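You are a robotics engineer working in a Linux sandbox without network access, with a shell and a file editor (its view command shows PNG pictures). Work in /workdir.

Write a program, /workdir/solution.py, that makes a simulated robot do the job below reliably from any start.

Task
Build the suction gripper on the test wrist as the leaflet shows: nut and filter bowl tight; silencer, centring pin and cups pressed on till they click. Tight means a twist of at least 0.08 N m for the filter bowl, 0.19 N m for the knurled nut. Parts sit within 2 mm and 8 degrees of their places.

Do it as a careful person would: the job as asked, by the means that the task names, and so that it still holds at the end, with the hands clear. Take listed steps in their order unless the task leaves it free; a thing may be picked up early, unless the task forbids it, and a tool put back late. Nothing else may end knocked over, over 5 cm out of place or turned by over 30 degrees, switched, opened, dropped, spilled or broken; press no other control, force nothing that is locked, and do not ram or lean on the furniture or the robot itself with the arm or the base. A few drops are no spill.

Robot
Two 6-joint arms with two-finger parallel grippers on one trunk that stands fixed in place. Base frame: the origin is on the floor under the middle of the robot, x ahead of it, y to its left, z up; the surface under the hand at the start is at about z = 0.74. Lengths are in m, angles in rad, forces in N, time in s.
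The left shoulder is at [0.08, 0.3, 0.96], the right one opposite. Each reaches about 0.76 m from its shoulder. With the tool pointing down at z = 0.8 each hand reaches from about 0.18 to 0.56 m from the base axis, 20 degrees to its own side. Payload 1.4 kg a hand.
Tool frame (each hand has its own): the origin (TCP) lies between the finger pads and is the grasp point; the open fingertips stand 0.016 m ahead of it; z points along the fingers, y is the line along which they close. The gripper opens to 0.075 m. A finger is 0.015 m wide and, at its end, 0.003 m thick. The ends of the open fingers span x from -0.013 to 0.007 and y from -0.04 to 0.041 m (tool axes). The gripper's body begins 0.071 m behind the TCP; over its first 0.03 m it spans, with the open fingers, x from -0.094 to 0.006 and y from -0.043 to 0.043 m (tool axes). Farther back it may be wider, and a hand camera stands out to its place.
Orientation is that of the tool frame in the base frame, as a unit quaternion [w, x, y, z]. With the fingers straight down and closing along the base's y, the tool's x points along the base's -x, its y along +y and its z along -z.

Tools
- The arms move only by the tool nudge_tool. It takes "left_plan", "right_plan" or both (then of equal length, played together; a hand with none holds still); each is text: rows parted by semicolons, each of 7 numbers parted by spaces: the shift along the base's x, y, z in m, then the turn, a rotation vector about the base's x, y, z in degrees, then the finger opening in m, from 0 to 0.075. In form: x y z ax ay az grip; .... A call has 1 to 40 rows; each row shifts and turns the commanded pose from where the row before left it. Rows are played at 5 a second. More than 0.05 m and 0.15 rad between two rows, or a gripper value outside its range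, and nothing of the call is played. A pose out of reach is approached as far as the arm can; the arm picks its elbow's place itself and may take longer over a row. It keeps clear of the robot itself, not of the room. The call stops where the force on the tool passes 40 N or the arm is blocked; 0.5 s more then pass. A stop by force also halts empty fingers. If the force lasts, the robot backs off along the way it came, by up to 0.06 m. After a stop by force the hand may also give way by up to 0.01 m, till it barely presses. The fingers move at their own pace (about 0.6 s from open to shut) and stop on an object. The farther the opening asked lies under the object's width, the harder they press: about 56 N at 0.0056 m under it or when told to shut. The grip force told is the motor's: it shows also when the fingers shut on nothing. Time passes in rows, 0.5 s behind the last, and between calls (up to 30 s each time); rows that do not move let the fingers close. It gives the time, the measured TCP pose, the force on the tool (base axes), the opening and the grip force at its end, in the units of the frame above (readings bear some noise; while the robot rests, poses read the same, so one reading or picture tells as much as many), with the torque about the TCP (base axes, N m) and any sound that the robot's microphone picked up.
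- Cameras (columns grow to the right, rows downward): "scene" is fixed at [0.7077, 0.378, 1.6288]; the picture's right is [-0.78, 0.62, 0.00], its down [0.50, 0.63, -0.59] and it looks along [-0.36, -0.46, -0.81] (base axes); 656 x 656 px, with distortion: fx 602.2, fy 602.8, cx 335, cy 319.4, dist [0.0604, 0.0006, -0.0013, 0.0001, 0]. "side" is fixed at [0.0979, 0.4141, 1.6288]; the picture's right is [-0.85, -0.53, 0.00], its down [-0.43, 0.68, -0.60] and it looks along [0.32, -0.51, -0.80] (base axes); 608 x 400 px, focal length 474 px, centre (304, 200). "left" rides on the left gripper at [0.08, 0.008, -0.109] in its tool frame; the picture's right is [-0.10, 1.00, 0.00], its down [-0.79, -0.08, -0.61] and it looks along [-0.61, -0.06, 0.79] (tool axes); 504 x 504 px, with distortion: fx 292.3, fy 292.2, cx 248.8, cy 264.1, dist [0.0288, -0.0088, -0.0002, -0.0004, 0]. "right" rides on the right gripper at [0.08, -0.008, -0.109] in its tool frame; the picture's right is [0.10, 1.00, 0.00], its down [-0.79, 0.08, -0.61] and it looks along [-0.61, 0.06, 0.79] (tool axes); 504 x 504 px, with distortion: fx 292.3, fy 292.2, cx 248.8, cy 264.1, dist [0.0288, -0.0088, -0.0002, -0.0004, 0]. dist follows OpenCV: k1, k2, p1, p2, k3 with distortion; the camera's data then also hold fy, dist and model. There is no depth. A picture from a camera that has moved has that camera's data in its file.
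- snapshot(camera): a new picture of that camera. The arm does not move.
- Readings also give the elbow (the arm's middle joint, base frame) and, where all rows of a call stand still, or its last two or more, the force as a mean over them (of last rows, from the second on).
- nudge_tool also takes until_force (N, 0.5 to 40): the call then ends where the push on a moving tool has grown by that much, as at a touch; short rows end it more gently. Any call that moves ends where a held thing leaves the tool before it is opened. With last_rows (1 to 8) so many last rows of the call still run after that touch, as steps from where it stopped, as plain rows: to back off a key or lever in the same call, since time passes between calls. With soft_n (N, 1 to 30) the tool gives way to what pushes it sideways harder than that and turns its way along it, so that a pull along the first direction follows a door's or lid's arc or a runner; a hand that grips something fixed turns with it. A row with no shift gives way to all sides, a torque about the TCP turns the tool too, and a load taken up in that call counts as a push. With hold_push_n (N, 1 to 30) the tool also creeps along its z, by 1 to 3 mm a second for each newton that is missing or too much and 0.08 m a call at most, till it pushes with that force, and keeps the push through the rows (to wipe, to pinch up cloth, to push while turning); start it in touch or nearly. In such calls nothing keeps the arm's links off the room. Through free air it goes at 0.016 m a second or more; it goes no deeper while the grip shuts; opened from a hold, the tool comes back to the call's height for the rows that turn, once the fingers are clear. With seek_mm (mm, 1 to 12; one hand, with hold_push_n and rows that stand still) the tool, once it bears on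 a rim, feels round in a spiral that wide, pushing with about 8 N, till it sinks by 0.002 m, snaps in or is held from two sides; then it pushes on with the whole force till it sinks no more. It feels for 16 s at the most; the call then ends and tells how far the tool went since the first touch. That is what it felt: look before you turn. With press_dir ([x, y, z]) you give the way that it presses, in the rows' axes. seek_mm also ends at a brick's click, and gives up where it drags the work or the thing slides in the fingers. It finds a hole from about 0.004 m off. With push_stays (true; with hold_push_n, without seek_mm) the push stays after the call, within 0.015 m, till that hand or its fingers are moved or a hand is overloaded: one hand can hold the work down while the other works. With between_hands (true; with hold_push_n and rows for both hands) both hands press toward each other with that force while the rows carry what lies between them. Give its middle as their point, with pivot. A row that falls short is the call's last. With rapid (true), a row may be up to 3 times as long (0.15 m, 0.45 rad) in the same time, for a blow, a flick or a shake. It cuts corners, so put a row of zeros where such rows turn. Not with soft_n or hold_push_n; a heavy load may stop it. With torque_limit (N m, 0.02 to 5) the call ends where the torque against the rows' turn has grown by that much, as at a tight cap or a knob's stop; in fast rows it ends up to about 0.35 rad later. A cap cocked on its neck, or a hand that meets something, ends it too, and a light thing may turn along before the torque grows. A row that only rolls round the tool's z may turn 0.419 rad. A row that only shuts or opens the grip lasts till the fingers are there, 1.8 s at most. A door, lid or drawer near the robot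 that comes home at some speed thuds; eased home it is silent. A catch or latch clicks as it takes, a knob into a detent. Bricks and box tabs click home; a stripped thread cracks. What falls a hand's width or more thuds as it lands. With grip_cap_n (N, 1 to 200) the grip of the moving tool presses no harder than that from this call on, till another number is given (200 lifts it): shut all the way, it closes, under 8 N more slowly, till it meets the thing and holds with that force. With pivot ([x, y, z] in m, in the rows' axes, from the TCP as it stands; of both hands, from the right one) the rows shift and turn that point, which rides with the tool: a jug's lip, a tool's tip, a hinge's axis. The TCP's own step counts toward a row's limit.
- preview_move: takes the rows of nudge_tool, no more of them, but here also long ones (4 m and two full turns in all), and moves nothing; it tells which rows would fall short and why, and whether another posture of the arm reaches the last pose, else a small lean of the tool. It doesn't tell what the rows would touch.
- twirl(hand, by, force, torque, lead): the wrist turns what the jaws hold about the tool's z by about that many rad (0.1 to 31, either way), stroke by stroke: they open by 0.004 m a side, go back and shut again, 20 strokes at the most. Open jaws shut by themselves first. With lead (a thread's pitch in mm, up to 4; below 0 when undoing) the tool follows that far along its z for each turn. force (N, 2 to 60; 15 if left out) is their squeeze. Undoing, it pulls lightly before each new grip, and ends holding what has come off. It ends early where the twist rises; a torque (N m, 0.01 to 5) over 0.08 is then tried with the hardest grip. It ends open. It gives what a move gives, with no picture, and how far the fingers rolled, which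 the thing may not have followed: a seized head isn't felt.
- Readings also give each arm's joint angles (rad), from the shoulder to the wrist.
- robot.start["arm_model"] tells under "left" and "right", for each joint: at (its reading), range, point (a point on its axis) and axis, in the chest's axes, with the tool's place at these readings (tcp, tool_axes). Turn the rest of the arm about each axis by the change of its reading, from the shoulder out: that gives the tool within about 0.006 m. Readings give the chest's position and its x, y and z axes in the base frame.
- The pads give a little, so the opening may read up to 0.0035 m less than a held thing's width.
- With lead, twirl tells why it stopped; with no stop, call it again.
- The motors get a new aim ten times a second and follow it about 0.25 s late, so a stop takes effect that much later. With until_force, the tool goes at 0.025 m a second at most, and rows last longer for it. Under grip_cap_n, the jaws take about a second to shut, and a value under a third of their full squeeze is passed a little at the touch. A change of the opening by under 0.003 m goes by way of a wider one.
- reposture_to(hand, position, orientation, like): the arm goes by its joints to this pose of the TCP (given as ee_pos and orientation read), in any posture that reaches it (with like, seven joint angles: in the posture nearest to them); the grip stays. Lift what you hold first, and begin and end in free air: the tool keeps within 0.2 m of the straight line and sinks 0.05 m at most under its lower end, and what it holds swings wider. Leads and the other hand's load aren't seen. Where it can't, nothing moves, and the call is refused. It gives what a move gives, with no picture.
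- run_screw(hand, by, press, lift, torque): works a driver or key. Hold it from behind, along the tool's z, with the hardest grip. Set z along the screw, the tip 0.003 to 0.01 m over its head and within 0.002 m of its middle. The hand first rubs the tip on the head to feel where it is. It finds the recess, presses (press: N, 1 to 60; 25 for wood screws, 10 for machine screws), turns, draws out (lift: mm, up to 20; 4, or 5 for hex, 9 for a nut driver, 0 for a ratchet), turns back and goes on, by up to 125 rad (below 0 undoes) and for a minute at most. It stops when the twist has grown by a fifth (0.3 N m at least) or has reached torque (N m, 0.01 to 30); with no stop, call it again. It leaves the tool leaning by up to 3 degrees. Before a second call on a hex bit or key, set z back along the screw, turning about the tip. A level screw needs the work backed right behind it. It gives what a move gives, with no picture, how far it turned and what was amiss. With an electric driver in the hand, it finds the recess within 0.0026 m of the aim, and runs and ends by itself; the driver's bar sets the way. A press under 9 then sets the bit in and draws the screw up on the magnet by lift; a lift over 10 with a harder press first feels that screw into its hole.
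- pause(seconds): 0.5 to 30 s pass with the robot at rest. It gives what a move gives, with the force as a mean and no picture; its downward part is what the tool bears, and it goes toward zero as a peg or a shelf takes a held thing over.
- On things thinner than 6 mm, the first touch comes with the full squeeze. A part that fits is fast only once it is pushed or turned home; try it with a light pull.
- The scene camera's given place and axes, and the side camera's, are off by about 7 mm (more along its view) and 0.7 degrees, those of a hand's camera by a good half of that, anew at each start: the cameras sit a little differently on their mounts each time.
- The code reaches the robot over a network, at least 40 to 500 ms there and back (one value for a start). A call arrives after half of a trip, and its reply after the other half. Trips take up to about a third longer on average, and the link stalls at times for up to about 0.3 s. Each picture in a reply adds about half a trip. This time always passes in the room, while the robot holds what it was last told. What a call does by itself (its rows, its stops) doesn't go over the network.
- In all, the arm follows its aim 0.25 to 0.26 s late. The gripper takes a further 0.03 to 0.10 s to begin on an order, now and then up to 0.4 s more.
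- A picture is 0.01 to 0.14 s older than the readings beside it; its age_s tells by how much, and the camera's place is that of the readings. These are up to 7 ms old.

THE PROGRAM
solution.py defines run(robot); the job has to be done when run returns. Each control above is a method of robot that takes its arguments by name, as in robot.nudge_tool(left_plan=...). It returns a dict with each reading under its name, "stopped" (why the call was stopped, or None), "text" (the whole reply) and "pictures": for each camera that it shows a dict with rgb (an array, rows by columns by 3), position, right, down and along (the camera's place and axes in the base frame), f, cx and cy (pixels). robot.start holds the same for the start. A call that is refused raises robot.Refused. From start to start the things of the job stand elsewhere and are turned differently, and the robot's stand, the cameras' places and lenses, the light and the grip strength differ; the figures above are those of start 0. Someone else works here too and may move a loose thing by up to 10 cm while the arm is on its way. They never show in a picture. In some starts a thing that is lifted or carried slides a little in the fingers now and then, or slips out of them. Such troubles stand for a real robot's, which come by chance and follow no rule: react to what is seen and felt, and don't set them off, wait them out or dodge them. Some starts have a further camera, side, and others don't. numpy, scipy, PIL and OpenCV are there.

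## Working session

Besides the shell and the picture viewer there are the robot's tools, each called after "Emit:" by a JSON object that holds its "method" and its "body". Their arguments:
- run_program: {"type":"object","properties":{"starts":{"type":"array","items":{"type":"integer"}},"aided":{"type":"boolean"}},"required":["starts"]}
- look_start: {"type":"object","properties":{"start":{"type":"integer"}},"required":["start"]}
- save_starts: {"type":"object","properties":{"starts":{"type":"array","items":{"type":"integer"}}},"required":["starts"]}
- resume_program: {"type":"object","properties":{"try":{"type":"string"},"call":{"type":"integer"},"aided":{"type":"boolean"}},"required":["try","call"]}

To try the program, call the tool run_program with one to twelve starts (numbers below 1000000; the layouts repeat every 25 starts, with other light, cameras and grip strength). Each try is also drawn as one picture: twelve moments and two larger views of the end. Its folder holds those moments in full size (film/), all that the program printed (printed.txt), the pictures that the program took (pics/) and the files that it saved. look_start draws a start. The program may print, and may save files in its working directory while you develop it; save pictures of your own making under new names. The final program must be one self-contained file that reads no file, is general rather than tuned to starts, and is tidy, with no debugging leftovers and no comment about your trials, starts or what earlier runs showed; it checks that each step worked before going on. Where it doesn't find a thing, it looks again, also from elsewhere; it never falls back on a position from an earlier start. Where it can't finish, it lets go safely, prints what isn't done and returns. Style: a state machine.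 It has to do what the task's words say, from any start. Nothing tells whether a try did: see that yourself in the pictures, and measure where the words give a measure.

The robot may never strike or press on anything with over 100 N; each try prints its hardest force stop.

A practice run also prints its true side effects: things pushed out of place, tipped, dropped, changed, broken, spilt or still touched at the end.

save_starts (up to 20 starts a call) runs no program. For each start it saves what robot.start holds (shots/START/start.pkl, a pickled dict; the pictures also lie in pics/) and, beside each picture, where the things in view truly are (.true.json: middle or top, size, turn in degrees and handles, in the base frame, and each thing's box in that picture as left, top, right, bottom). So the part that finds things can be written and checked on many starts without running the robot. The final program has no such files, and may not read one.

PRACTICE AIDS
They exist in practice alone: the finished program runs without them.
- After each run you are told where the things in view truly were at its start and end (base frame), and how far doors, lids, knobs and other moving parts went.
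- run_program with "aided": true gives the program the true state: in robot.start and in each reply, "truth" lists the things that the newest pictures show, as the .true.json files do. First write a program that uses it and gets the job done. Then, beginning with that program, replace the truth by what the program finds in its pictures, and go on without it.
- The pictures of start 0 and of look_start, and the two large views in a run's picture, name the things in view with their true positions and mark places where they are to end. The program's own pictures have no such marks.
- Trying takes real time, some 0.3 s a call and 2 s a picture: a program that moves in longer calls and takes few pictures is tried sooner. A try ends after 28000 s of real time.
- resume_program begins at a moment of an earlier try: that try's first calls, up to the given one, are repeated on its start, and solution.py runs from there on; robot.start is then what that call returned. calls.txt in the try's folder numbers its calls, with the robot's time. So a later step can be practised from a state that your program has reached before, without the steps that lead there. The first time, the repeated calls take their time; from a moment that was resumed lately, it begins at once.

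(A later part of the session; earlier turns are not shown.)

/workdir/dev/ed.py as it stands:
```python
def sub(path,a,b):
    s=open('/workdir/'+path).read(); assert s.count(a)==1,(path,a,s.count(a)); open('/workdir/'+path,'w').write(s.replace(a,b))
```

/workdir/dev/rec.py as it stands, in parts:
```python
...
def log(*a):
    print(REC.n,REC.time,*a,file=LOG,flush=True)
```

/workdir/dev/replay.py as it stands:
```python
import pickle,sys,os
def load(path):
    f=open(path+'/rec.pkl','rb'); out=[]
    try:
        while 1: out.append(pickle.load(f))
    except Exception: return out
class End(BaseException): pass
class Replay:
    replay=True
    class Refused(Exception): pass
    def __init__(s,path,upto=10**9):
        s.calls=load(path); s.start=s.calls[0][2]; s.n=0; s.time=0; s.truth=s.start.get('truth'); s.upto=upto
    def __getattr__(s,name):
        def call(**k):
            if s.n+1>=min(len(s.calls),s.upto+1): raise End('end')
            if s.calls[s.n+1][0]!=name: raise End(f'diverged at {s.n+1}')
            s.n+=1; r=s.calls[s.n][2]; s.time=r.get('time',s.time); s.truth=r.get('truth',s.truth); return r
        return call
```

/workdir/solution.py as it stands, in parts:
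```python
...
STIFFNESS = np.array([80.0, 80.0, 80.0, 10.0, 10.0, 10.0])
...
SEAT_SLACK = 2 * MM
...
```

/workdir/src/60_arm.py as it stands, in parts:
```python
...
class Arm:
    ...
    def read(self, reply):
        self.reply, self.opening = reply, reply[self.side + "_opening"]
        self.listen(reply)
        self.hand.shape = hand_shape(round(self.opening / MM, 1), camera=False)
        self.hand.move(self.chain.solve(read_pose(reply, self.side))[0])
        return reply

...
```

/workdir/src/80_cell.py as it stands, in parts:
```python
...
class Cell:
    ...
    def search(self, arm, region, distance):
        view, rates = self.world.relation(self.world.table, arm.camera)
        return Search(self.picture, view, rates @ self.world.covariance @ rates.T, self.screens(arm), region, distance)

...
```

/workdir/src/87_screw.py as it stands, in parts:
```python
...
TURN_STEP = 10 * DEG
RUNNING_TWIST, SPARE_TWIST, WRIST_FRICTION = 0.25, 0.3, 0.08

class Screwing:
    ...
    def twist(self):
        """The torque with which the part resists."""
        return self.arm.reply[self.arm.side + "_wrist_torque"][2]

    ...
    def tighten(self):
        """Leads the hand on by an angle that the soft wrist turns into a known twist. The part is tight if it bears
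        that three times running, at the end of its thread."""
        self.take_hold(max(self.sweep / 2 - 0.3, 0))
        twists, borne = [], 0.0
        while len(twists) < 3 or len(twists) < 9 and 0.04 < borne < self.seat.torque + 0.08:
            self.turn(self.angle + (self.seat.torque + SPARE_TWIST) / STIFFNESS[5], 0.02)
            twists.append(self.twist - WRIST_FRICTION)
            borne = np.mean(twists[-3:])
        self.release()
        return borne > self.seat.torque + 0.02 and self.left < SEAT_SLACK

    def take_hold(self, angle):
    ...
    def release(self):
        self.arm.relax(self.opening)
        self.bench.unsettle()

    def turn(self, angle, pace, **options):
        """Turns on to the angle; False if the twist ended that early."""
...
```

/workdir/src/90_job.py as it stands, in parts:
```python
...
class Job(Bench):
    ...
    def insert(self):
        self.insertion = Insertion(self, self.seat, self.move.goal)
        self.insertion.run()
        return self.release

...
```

```bash
cd /workdir; cat > dev/nutyaw.py <<'E'
import sys; sys.path.insert(0,'/workdir/dev')
import replay,re
for run in sys.argv[2:]:
    name=sys.argv[1]
    C=replay.load('runs/'+run)
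    L=open('runs/'+run+'/log.txt').read().split('\n')
    ns=[int(l.split()[0]) for l in L if re.search(r'\* %s tighten'%name,l)][-9:]
    print(run)
    for n in range(ns[0]-9,ns[-1]+6):
        r=C[n][2]; T=[t for t in r.get('truth',[]) if name in t['name']]
        if n==ns[0]-9: print(T)
        print(n,C[n][0][:5],[ (t['yaw'],t['centre'][2]) for t in T],r.get('right_wrist_torque',[0]*3)[2],r.get('left_wrist_torque',[0]*3)[2],end=' | ')
    print()
E
python dev/nutyaw.py nut 027_start64 027_start51
```

```text
027_start64
[{'name': 'knurled nut', 'centre': [0.493, -0.053, 0.864], 'size': [0.025, 0.025, 0.022], 'yaw': -28.0, 'tilt': 0, 'foot_top_z': [0.853, 0.875]}]
805 nudge [(-28.0, 0.864)] -0.11 0.01 | 806 nudge [(-29.0, 0.864)] 0.05 0.02 | 807 nudge [(174.0, 0.863)] 0.32 -0.04 | 808 nudge [(173.0, 0.863)] 0.02 0.01 | 809 nudge [(173.0, 0.863)] -0.04 -0.02 | 810 nudge [(173.0, 0.863)] -0.1 -0.02 | 811 snaps [(173.0, 0.863)] 0 0 | 812 nudge [(173.0, 0.863)] -0.02 0.01 | 813 nudge [(173.0, 0.863)] -0.03 0.0 | 814 nudge [(172.0, 0.863)] 0.3 0.01 | 815 nudge [(171.0, 0.863)] 0.31 0.04 | 816 nudge [(170.0, 0.863)] 0.32 -0.03 | 817 nudge [(169.0, 0.863)] 0.29 -0.03 | 818 nudge [(168.0, 0.863)] 0.3 -0.01 | 819 nudge [(167.0, 0.863)] 0.3 -0.01 | 820 nudge [(166.0, 0.863)] 0.31 -0.04 | 821 nudge [(165.0, 0.863)] 0.3 -0.03 | 822 nudge [(164.0, 0.863)] 0.31 -0.02 | 823 nudge [(163.0, 0.863)] -0.03 -0.04 | 824 nudge [(163.0, 0.863)] 0.03 -0.01 | 825 nudge [(163.0, 0.863)] 0.08 0.02 | 826 nudge [(163.0, 0.863)] -0.08 0.0 | 827 nudge [(163.0, 0.863)] -0.04 -0.03 | 
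027_start51
[{'name': 'knurled nut', 'centre': [0.493, -0.303, 0.864], 'size': [0.025, 0.025, 0.022], 'yaw': -39.0, 'tilt': 0, 'foot_top_z': [0.853, 0.875]}]
689 pause [(-39.0, 0.864)] -0.06 0.0 | 690 repos [(-39.0, 0.864)] 0.07 -0.01 | 691 nudge [(-39.0, 0.864)] 0.06 -0.02 | 692 nudge [(-39.0, 0.864)] 0.0 0.0 | 693 nudge [(-39.0, 0.864)] -0.03 0.01 | 694 snaps [(-39.0, 0.864)] 0 0 | 695 nudge [(-39.0, 0.864)] -0.03 0.03 | 696 nudge [(-39.0, 0.864)] -0.03 -0.03 | 697 nudge [(-39.0, 0.864)] -0.03 -0.02 | 698 nudge [(-41.0, 0.864)] 0.07 0.0 | 699 nudge [(-43.0, 0.864)] 0.03 0.03 | 700 nudge [(-45.0, 0.864)] 0.08 -0.03 | 701 nudge [(-45.0, 0.864)] -0.03 -0.01 | 702 nudge [(-45.0, 0.864)] -0.04 0.03 | 703 nudge [(-45.0, 0.864)] -0.02 0.01 | 704 snaps [(-45.0, 0.864)] 0 0 | 705 nudge [(-45.0, 0.864)] -0.03 0.03 | 706 nudge [(-45.0, 0.864)] 0.04 0.03 | 707 nudge [(-45.0, 0.864)] -0.03 0.0 | 708 nudge [(-45.0, 0.864)] -0.06 -0.01 | 709 nudge [(-46.0, 0.864)] 0.05 0.0 | 710 nudge [(111.0, 0.863)] 0.09 0.02 | 711 nudge [(96.0, 0.863)] 0.12 -0.04 | 712 nudge [(96.0, 0.863)] -0.02 0.0 | 713 nudge [(96.0, 0.863)] -0.02 0.0 | 714 nudge [(96.0, 0.863)] -0.02 -0.04 | 715 nudge [(96.0, 0.863)] -0.01 0.0 | 716 snaps [(96.0, 0.863)] 0 0 | 717 nudge [(96.0, 0.863)] 0.01 -0.01 | 718 nudge [(96.0, 0.863)] 0.01 0.03 | 719 nudge [(95.0, 0.863)] 0.14 0.03 | 720 nudge [(5.0, 0.863)] -0.14 0.03 | 721 pause [(5.0, 0.863)] -0.1 -0.01 | 722 repos [(5.0, 0.863)] 0.02 0.01 | 723 nudge [(5.0, 0.863)] 0.04 0.02 | 724 nudge [(5.0, 0.863)] -0.01 0.02 | 725 nudge [(5.0, 0.863)] -0.02 -0.01 | 726 snaps [(5.0, 0.863)] 0 0 | 727 nudge [(5.0, 0.863)] 0.04 -0.01 | 728 nudge [(5.0, 0.863)] -0.05 0.05 | 729 nudge [(5.0, 0.863)] 0.03 0.01 | 730 nudge [(5.0, 0.863)] 0.06 0.0 | 731 nudge [(4.0, 0.863)] 0.38 0.03 | 732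 nudge [(4.0, 0.863)] 0.34 0.01 | 733 nudge [(3.0, 0.863)] 0.37 0.03 | 734 nudge [(3.0, 0.863)] 0.07 -0.03 | 735 nudge [(3.0, 0.863)] 0.02 0.03 | 736 nudge [(3.0, 0.863)] -0.06 -0.02 | 737 nudge [(3.0, 0.863)] -0.03 0.02 | 738 nudge [(3.0, 0.863)] 0.02 0.01 | 
```

```bash
cd /workdir; cat > dev/nutyaw.py <<'E'
import sys; sys.path.insert(0,'/workdir/dev')
import replay,re
for run in sys.argv[3:]:
    name=sys.argv[1]; K=int(sys.argv[2])
    C=replay.load('runs/'+run)
    L=open('runs/'+run+'/log.txt').read().split('\n')
    ns=[int(l.split()[0]) for l in L if re.search(r'\* %s (tighten|stroke)'%name,l)][-K:]
    print(run,end=': ')
    for n in ns:
        r=C[n][2]; T=[t for t in r.get('truth',[]) if name in t['name']]; s='left' if 'left_plan' in C[n][1] else 'right'
        if s+'_wrist_torque' in r and T: print('%d %d %.2f%s'%(n,T[0]['yaw'],r[s+'_wrist_torque'][2],'S' if r['stopped'] else ''),end=' | ')
    print()
E
python dev/nutyaw.py nut 30 024_start47 024_start38; python dev/nutyaw.py nut 9 024_start33 024_start34 024_start41 027_start52 027_start57;  python dev/nutyaw.py bowl 12 024_start33 024_start34 024_start41 024_start47 027_start51 027_start52 027_start57 027_start64
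```

```text
024_start47: 828 94 0.10 | 829 91 0.08 | 836 89 0.11 | 837 -38 0.33 | 846 -40 0.29 | 847 -42 0.34 | 848 -43 0.37 | 849 -45 0.35 | 850 -47 0.31 | 851 -48 0.40 | 852 -50 0.36 | 853 -52 0.38 | 860 -52 0.23 | 863 -58 0.01 | 870 -59 0.43 | 871 -60 0.42 | 872 -61 0.43 | 873 -62 0.39 | 874 -63 0.43 | 875 -64 0.48 | 876 -65 0.45 | 877 -66 0.46 | 884 -67 0.28 | 887 -69 0.00 | 894 -70 0.45 | 895 -71 0.44 | 896 -72 0.46 | 897 -73 0.46 | 898 -74 0.43 | 899 -75 0.47 | 
024_start38: 859 93 0.08 | 860 90 0.10 | 861 87 0.07 | 862 84 0.08 | 863 81 0.09 | 870 80 0.06 | 873 -48 -0.01 | 881 -50 0.35 | 882 -52 0.39 | 883 -54 0.36 | 884 -56 0.39 | 885 -58 0.41 | 886 -60 0.41 | 887 -61 0.40 | 888 -63 0.44 | 895 -64 0.25 | 898 -66 -0.01 | 905 -68 0.38 | 906 -69 0.38 | 907 -71 0.44 | 908 -72 0.38 | 909 -73 0.40 | 910 -75 0.42 | 911 -76 0.43 | 912 -78 0.39 | 919 -78 0.22 | 922 -80 0.00 | 930 -81 0.35 | 931 -82 0.39 | 932 -83 0.41 | 
024_start33: 670 135 0.07 | 679 135 0.11 | 681 -94 0.05 | 689 -95 0.06 | 691 36 0.09 | 699 35 0.06 | 702 -147 0.03 | 710 -148 0.43 | 711 -148 0.43 | 
024_start34: 650 -90 0.08 | 658 -91 0.07 | 660 39 0.06 | 669 38 0.09 | 671 170 0.20 | 681 169 0.19 | 684 88 0.03 | 693 88 0.47 | 694 87 0.39 | 
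024_start41: 730 21 0.06 | 731 18 0.05 | 732 15 0.05 | 739 14 0.10 | 741 154 0.08 | 749 153 0.09 | 752 14 0.03 | 759 13 0.42 | 760 13 0.46 | 
027_start52: 677 126 0.11 | 679 -103 0.08 | 687 -104 0.04 | 689 27 0.11 | 697 26 0.06 | 699 -138 0.61 | 707 -138 0.38 | 708 -138 0.39 | 709 -139 0.36 | 
027_start57: 831 -128 -0.01 | 840 -131 0.05 | 841 -134 0.06 | 842 -137 0.09 | 849 -138 0.06 | 851 65 0.39 | 859 64 0.43 | 860 64 0.42 | 861 64 0.42 | 
024_start33: 282 61 0.06 | 290 59 0.06 | 292 -161 0.08 | 300 -162 0.06 | 302 -21 0.10 | 311 -22 0.08 | 314 135 0.09 | 322 137 0.08 | 323 136 0.16 | 324 135 0.26 | 325 135 0.33 | 326 135 0.28 | 
024_start34: 197 -121 0.05 | 199 10 0.06 | 208 7 0.05 | 210 137 0.05 | 219 138 0.05 | 221 -91 0.10 | 231 -93 0.08 | 233 39 0.07 | 242 37 0.07 | 245 -126 0.08 | 253 -126 0.27 | 254 -126 0.28 | 
024_start41: 252 -91 0.09 | 260 -93 0.08 | 262 47 0.06 | 270 45 0.05 | 272 -173 0.06 | 280 -175 0.06 | 282 -35 0.06 | 290 -36 0.08 | 293 125 0.03 | 301 125 0.18 | 302 124 0.35 | 303 124 0.40 | 
024_start47: 253 -47 0.07 | 255 94 0.09 | 265 92 0.07 | 267 -127 0.08 | 275 -127 0.04 | 277 14 0.12 | 285 14 0.07 | 287 154 0.04 | 297 151 0.07 | 300 -50 0.03 | 308 -50 0.28 | 309 -50 0.30 | 
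027_start51: 302 -29 0.08 | 304 111 0.12 | 314 111 0.05 | 316 -109 0.06 | 326 -114 0.07 | 328 27 0.05 | 336 26 0.07 | 339 -175 0.10 | 348 -175 0.21 | 349 -175 0.21 | 350 -175 0.26 | 351 -175 0.27 | 
027_start52: 261 124 0.05 | 263 -95 0.06 | 271 -96 0.04 | 273 45 0.04 | 281 44 0.04 | 283 -176 0.04 | 291 -177 0.05 | 294 -16 0.06 | 302 -15 0.10 | 303 -16 0.21 | 304 -16 0.26 | 305 -16 0.27 | 
027_start57: 365 144 0.09 | 374 143 0.04 | 375 -7 0.10 | 384 -9 0.07 | 385 -159 0.10 | 394 -159 0.07 | 395 52 0.05 | 402 52 0.06 | 405 -1 0.09 | 413 -2 0.37 | 414 -2 0.54 | 415 -2 0.49 | 
027_start64: 272 -7 0.10 | 279 -6 0.07 | 280 -146 0.05 | 287 -145 0.03 | 288 75 0.08 | 295 75 0.04 | 296 -64 0.10 | 305 -57 0.08 | 308 -178 0.00 | 315 -178 0.18 | 316 -179 0.26 | 317 -180 0.37 | 
```

```bash
cd /workdir; export OMP_NUM_THREADS=1 OPENBLAS_NUM_THREADS=1
python - <<'E'
import sys; sys.path.insert(0,'/workdir/dev')
from ed import sub
sub('src/87_screw.py','''        """Leads the hand on by an angle that the soft wrist turns into a known twist. The part is tight if it bears
        that three times running, at the end of its thread."""
        self.take_hold(max(self.sweep / 2 - 0.3, 0))
        twists, borne = [], 0.0
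        while len(twists) < 3 or len(twists) < 9 and 0.04 < borne < self.seat.torque + 0.08:
            self.turn(self.angle + (self.seat.torque + SPARE_TWIST) / STIFFNESS[5], 0.02)
            twists.append(self.twist - WRIST_FRICTION)
            borne = np.mean(twists[-3:])
        self.release()
        return borne > self.seat.torque + 0.02 and self.left < SEAT_SLACK
''','''        """Leads the hand on by growing angles, which the soft wrist turns into a twist. The part is tight if it bears
        enough of that three times running, at the end of its thread."""
        self.take_hold(max(self.sweep / 2 - 0.4, 0))
        twists, borne = [], 0.0
        for growth in np.r_[1, 1, np.arange(1, 2.4, 0.15)]:
            self.turn(self.angle + growth * (self.seat.torque + LEAD_TWIST) / STIFFNESS[5], 0.02)
            twists.append(self.twist - WRIST_FRICTION)
            borne = np.mean(twists[-3:])
            if len(twists) >= 3 and not (0.04 < borne < self.seat.torque + SPARE_TWIST and self.angle < self.sweep):
                break
        self.release()
        return borne > self.seat.torque + SPARE_TWIST / 3 and self.left < SEAT_SLACK
''')
sub('src/87_screw.py','RUNNING_TWIST, SPARE_TWIST, WRIST_FRICTION = 0.25, 0.3, 0.08','RUNNING_TWIST, LEAD_TWIST, SPARE_TWIST, WRIST_FRICTION = 0.25, 0.3, 0.14, 0.08')
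E
awk 'length>120{print FILENAME": "FNR": "length}' src/*.py; cat build.py; (echo "CAP=700"; cat dev/drops2.py) > dev/drops3.py; python build.py dev/trace.py dev/drops3.py; grep -n "CAP" solution.py
```

```text
src/25_parts.py: 81: 122
src/25_parts.py: 82: 122
src/25_parts.py: 100: 123
src/25_parts.py: 116: 121
src/25_parts.py: 118: 126
src/25_parts.py: 122: 129
src/25_parts.py: 123: 157
src/25_parts.py: 124: 134
src/30_picture.py: 31: 126
src/30_picture.py: 193: 121
src/35_search.py: 65: 122
src/35_search.py: 87: 126
src/35_search.py: 105: 125
src/70_plan.py: 46: 121
src/70_plan.py: 143: 136
src/70_plan.py: 260: 126
src/70_plan.py: 264: 123
src/70_plan.py: 268: 121
src/70_plan.py: 270: 133
src/70_plan.py: 272: 123
src/70_plan.py: 280: 126
src/70_plan.py: 282: 128
src/80_cell.py: 100: 129
src/80_cell.py: 132: 124
src/80_cell.py: 170: 125
src/85_skills.py: 164: 122
src/85_skills.py: 198: 121
src/85_skills.py: 279: 121
src/87_screw.py: 82: 125
src/90_job.py: 71: 121
src/90_job.py: 104: 123
src/90_job.py: 109: 127
src/90_job.py: 175: 122
src/90_job.py: 225: 125
import glob,sys
files=sorted(glob.glob('/workdir/src/[0-9]*.py'))
if len(sys.argv)>1 and sys.argv[1]=='final': src='\n'.join(open(f).read() for f in files)
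else: src='\n'.join(open(f).read() for f in files+sys.argv[1:]+['/workdir/dev/rec.py'])
open('/workdir/solution.py','w').write(src)
2558:CAP=700
2592:CAP=globals().get('CAP',1450)
2600:            if s.n>CAP: raise Cap()
2609:    except Cap: print('CAPPED')
```

Emit:
{"method": "run_program", "body": {"starts": [104,111,116], "aided": true}}

```text
start 104: the program ran to its end; ended at 1474 s after 701 calls; force stops 0; side effects: vg cup2 is still touched; picture: runs/028_start104/film.png
truly, at the start (base frame, m): coupling middle [0.307, 0.311, 0.749], turned -39.0 degrees; ejector body middle [0.47, 0.438, 0.762], turned 21.0 degrees; nozzle cartridge middle [0.407, -0.172, 0.755], turned -39.0 degrees; filter element middle [0.598, -0.169, 0.75], turned -65.0 degrees; manifold middle [0.357, 0.002, 0.746], turned 77.0 degrees; keeper plate middle [0.569, 0.243, 0.744], turned 106.0 degrees; cup stem middle [0.313, 0.15, 0.762], turned -116.0 degrees; cup stem middle [0.448, -0.223, 0.762], turned 173.0 degrees; cup stem middle [0.545, -0.16, 0.762], turned 163.0 degrees; cup stem middle [0.587, -0.063, 0.762], turned -174.0 degrees; silencer middle [0.603, 0.115, 0.754], turned 129.0 degrees; filter bowl middle [0.308, -0.157, 0.757], turned -144.0 degrees; knurled nut middle [0.266, 0.196, 0.751], turned 6.0 degrees; centring pin middle [0.362, -0.127, 0.752], turned 105.0 degrees; suction cup middle [0.597, 0.025, 0.751], turned -56.0 degrees; suction cup middle [0.433, 0.317, 0.751], turned 72.0 degrees
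truly, at the end (base frame, m): coupling middle [0.302, 0.311, 0.749], turned -39.0 degrees; ejector body middle [0.47, 0.438, 0.762], turned 21.0 degrees; nozzle cartridge middle [0.405, -0.081, 0.755], turned 107.0 degrees; filter element middle [0.453, -0.166, 0.75], turned -63.0 degrees; manifold middle [0.357, 0.002, 0.746], turned 77.0 degrees; keeper plate middle [0.569, 0.243, 0.744], turned 106.0 degrees; cup stem middle [0.313, 0.15, 0.762], turned -116.0 degrees; cup stem middle [0.304, -0.104, 0.762], turned 27.0 degrees; cup stem middle [0.545, -0.16, 0.762], turned 163.0 degrees; cup stem middle [0.587, -0.063, 0.762], turned -174.0 degrees; silencer middle [0.358, 0.4, 0.754], turned 31.0 degrees; filter bowl middle [0.362, 0.197, 0.757], turned 113.0 degrees; knurled nut middle [0.504, 0.357, 0.751], turned -91.0 degrees; centring pin middle [0.342, 0.095, 0.752], turned 66.0 degrees; suction cup middle [0.597, 0.025, 0.751], turned -56.0 degrees; suction cup middle [0.339, 0.298, 0.752], turned 56.0 degrees
CAPPED
calls 701 sim 1473.7 cpu 456

start 111: the program ran to its end; ended at 1502 s after 701 calls; force stops 0; side effects: none; picture: runs/028_start111/film.png
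truly, at the start (base frame, m): coupling middle [0.594, 0.154, 0.749], turned -159.0 degrees; ejector body middle [0.332, 0.231, 0.762], turned 174.0 degrees; nozzle cartridge middle [0.269, -0.208, 0.755], turned 92.0 degrees; filter element middle [0.574, -0.167, 0.75], turned -133.0 degrees; manifold middle [0.314, -0.122, 0.746], turned 13.0 degrees; keeper plate middle [0.476, 0.176, 0.744], turned -54.0 degrees; cup stem middle [0.466, 0.057, 0.762], turned -100.0 degrees; cup stem middle [0.592, -0.02, 0.762], turned -123.0 degrees; cup stem middle [0.322, -0.23, 0.762], turned 34.0 degrees; cup stem middle [0.362, -0.298, 0.762], turned 165.0 degrees; silencer middle [0.53, 0.002, 0.754], turned 70.0 degrees; filter bowl middle [0.635, -0.26, 0.757], turned 8.0 degrees; knurled nut middle [0.507, 0.075, 0.751], turned 81.0 degrees; centring pin middle [0.632, -0.342, 0.752], turned -131.0 degrees; suction cup middle [0.373, 0.064, 0.751], turned 78.0 degrees; suction cup middle [0.46, 0.005, 0.751], turned 22.0 degrees
truly, at the end (base frame, m): coupling middle [0.594, 0.154, 0.749], turned -159.0 degrees; ejector body middle [0.332, 0.231, 0.762], turned 174.0 degrees; nozzle cartridge middle [0.326, -0.022, 0.755], turned -149.0 degrees; filter element middle [0.379, -0.186, 0.75], turned -85.0 degrees; manifold middle [0.313, -0.121, 0.746], turned 13.0 degrees; keeper plate middle [0.476, 0.176, 0.744], turned -54.0 degrees; cup stem middle [0.287, -0.218, 0.762], turned 161.0 degrees; cup stem middle [0.592, -0.02, 0.762], turned -123.0 degrees; cup stem middle [0.306, -0.324, 0.762], turned 5.0 degrees; cup stem middle [0.362, -0.298, 0.762], turned 165.0 degrees; silencer middle [0.344, -0.218, 0.754], turned 83.0 degrees; filter bowl middle [0.421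, -0.343, 0.757], turned -112.0 degrees; knurled nut middle [0.305, 0.137, 0.751], turned 156.0 degrees; centring pin middle [0.443, -0.422, 0.752], turned 170.0 degrees; suction cup middle [0.373, 0.064, 0.751], turned 78.0 degrees; suction cup middle [0.463, -0.004, 0.751], turned 24.0 degrees
CAPPED
calls 701 sim 1501.6 cpu 432

start 116: the program ran to its end; ended at 1395 s after 701 calls; force stops 0; side effects: vg cup0 is still touched; picture: runs/028_start116/film.png
truly, at the start (base frame, m): coupling middle [0.333, 0.235, 0.749], turned -170.0 degrees; ejector body middle [0.348, 0.372, 0.762], turned -28.0 degrees; nozzle cartridge middle [0.455, -0.041, 0.755], turned 85.0 degrees; filter element middle [0.394, 0.24, 0.75], turned 134.0 degrees; manifold middle [0.326, 0.067, 0.746], turned -17.0 degrees; keeper plate middle [0.589, 0.274, 0.744], turned 176.0 degrees; cup stem middle [0.581, 0.116, 0.762], turned -63.0 degrees; cup stem middle [0.253, -0.203, 0.762], turned 96.0 degrees; cup stem middle [0.407, 0.176, 0.762], turned -130.0 degrees; cup stem middle [0.587, 0.042, 0.762], turned -36.0 degrees; silencer middle [0.632, -0.221, 0.754], turned -16.0 degrees; filter bowl middle [0.43, 0.005, 0.757], turned 164.0 degrees; knurled nut middle [0.525, 0.403, 0.751], turned 146.0 degrees; centring pin middle [0.391, -0.181, 0.752], turned -21.0 degrees; suction cup middle [0.348, -0.041, 0.751], turned 54.0 degrees; suction cup middle [0.34, -0.129, 0.751], turned -62.0 degrees
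truly, at the end (base frame, m): coupling middle [0.333, 0.235, 0.749], turned -170.0 degrees; ejector body middle [0.368, 0.311, 0.762], turned -33.0 degrees; nozzle cartridge middle [0.303, 0.416, 0.755], turned -23.0 degrees; filter element middle [0.403, 0.226, 0.75], turned 134.0 degrees; manifold middle [0.326, 0.067, 0.746], turned -17.0 degrees; keeper plate middle [0.589, 0.274, 0.744], turned 176.0 degrees; cup stem middle [0.581, 0.116, 0.762], turned -63.0 degrees; cup stem middle [0.253, -0.203, 0.762], turned 96.0 degrees; cup stem middle [0.423, 0.376, 0.762], turned -47.0 degrees; cup stem middle [0.587, 0.042, 0.762], turned -36.0 degrees; silencer middle [0.514, -0.19, 0.768], turned -138.0 degrees; filter bowl middle [0.502, 0.374, 0.757], turned 26.0 degrees; knurled nut middle [0.462, 0.445, 0.751], turned -161.0 degrees; centring pin middle [0.392, -0.178, 0.752], turned -19.0 degrees; suction cup middle [0.317, 0.159, 0.783], turned -126.0 degrees; suction cup middle [0.34, -0.129, 0.751], turned -62.0 degrees
CAPPED
calls 701 sim 1395.1 cpu 412
```

```bash
cd /workdir; for d in runs/028_start*; do echo "== $d"; grep -E "TROUBLE|BUG|RESULT|DROP" $d/log.txt | grep -v "TROUBLE dropped" | cut -c1-150; done
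```

```text
== runs/028_start104
75 157.0 ===== DROP nut
101 213.9 ===== TROUBLE the knurled nut isn't where it was
129 277.9 ===== TROUBLE the knurled nut isn't where it was
184 389.2 ===== RESULT knurled nut t 234 attempts 7 missing [] mine [0] true [0]
196 413.9 ===== DROP sile
239 510.3 ===== RESULT silencer t 98 attempts 3 missing [] mine [0] true [0]
254 536.7 ===== DROP bowl
320 686.9 ===== RESULT filter bowl t 152 attempts 5 missing [] mine [0] true [0]
332 706.3 ===== DROP cup
340 721.5 ===== RESULT suction cup t 17 attempts 1 missing [] mine [0, 0, 0, 0] true [0, 0]
353 744.3 ===== DROP pin
386 815.2 ===== RESULT centring pin t 73 attempts 2 missing [] mine [0] true [0]
398 835.8 ===== DROP cart
419 879.1 ===== TROUBLE stopped in row 7 (right hand): the held thing left the tool; the commanded pose is now the measured one
452 952.3 ===== RESULT nozzle cartridge t 118 attempts 4 missing [] mine [0] true [0]
468 984.7 ===== DROP elem
476 999.1 ===== RESULT filter element t 16 attempts 1 missing [] mine [0] true [0]
488 1017.6 ===== DROP stem
536 1128.3 ===== RESULT cup stem t 113 attempts 3 missing [] mine [0, 0, 0, 0] true [0, 0, 0]
555 1157.5 ===== DROP nut
627 1328.5 ===== TROUBLE the suction cup isn't where it was
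635 1346.8 ===== RESULT knurled nut t 191 attempts 5 missing [] mine [0] true [0]
649 1368.3 ===== DROP sile
657 1383.1 ===== RESULT silencer t 17 attempts 1 missing [] mine [0] true [0]
673 1410.7 ===== DROP cup
== runs/028_start111
83 171.2 ===== DROP nut
91 184.5 ===== RESULT knurled nut t 15 attempts 1 missing [] mine [0] true [0]
102 202.8 ===== TROUBLE the hand doesn't get down to the silencer
121 235.7 ===== DROP bowl
256 563.9 ===== RESULT filter bowl t 330 attempts 5 missing [] mine [0] true [0]
268 585.6 ===== DROP cup
296 650.6 ===== RESULT suction cup t 67 attempts 2 missing [] mine [0, 0, 0, 0] true [0, 0]
312 679.4 ===== DROP pin
341 741.9 ===== RESULT centring pin t 64 attempts 2 missing [] mine [0] true [0]
353 764.6 ===== DROP cart
408 889.4 ===== RESULT nozzle cartridge t 127 attempts 4 missing [] mine [0] true [0]
421 914.1 ===== DROP elem
513 1122.3 ===== RESULT filter element t 210 attempts 6 missing [] mine [0] true [180]
527 1146.3 ===== DROP stem
555 1209.8 ===== RESULT cup stem t 65 attempts 2 missing [] mine [0, 0, 0, 0] true [0, 0, 0, 0]
572 1237.4 ===== DROP nut
623 1341.2 ===== RESULT knurled nut t 106 attempts 3 missing [] mine [0] true [0]
643 1377.3 ===== DROP sile
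== runs/028_start116
83 150.9 ===== DROP nut
114 202.8 ===== RESULT knurled nut t 54 attempts 2 missing [] mine [0] true [0]
130 225.7 ===== DROP sile
138 237.2 ===== RESULT silencer t 13 attempts 1 missing [] mine [0] true [0]
153 261.3 ===== DROP bowl
166 303.1 ===== RESULT filter bowl t 43 attempts 2 missing [] mine [89] true [90]
182 329.9 ===== DROP cup
190 353.6 ===== RESULT suction cup t 25 attempts 2 missing [] mine [0, 0, 0, 0] true [0, 0]
205 375.0 ===== DROP pin
216 409.4 ===== RESULT centring pin t 36 attempts 2 missing [] mine [0] true [0]
228 427.4 ===== DROP cart
334 673.2 ===== RESULT nozzle cartridge t 247 attempts 7 missing [] mine [0] true [0]
347 693.7 ===== DROP elem
355 706.1 ===== RESULT filter element t 14 attempts 1 missing [] mine [0] true [0]
367 724.2 ===== DROP stem
397 784.8 ===== RESULT cup stem t 62 attempts 2 missing [] mine [0, 0, 0, 0] true [0, 0, 0, 0]
411 805.2 ===== DROP nut
423 821.7 ===== RESULT knurled nut t 18 attempts 1 missing [] mine [0] true [0]
438 843.0 ===== DROP sile
535 1041.3 ===== RESULT silencer t 200 attempts 1 missing ['silencer'] mine [] true [180]
549 1068.9 ===== DROP cup
```

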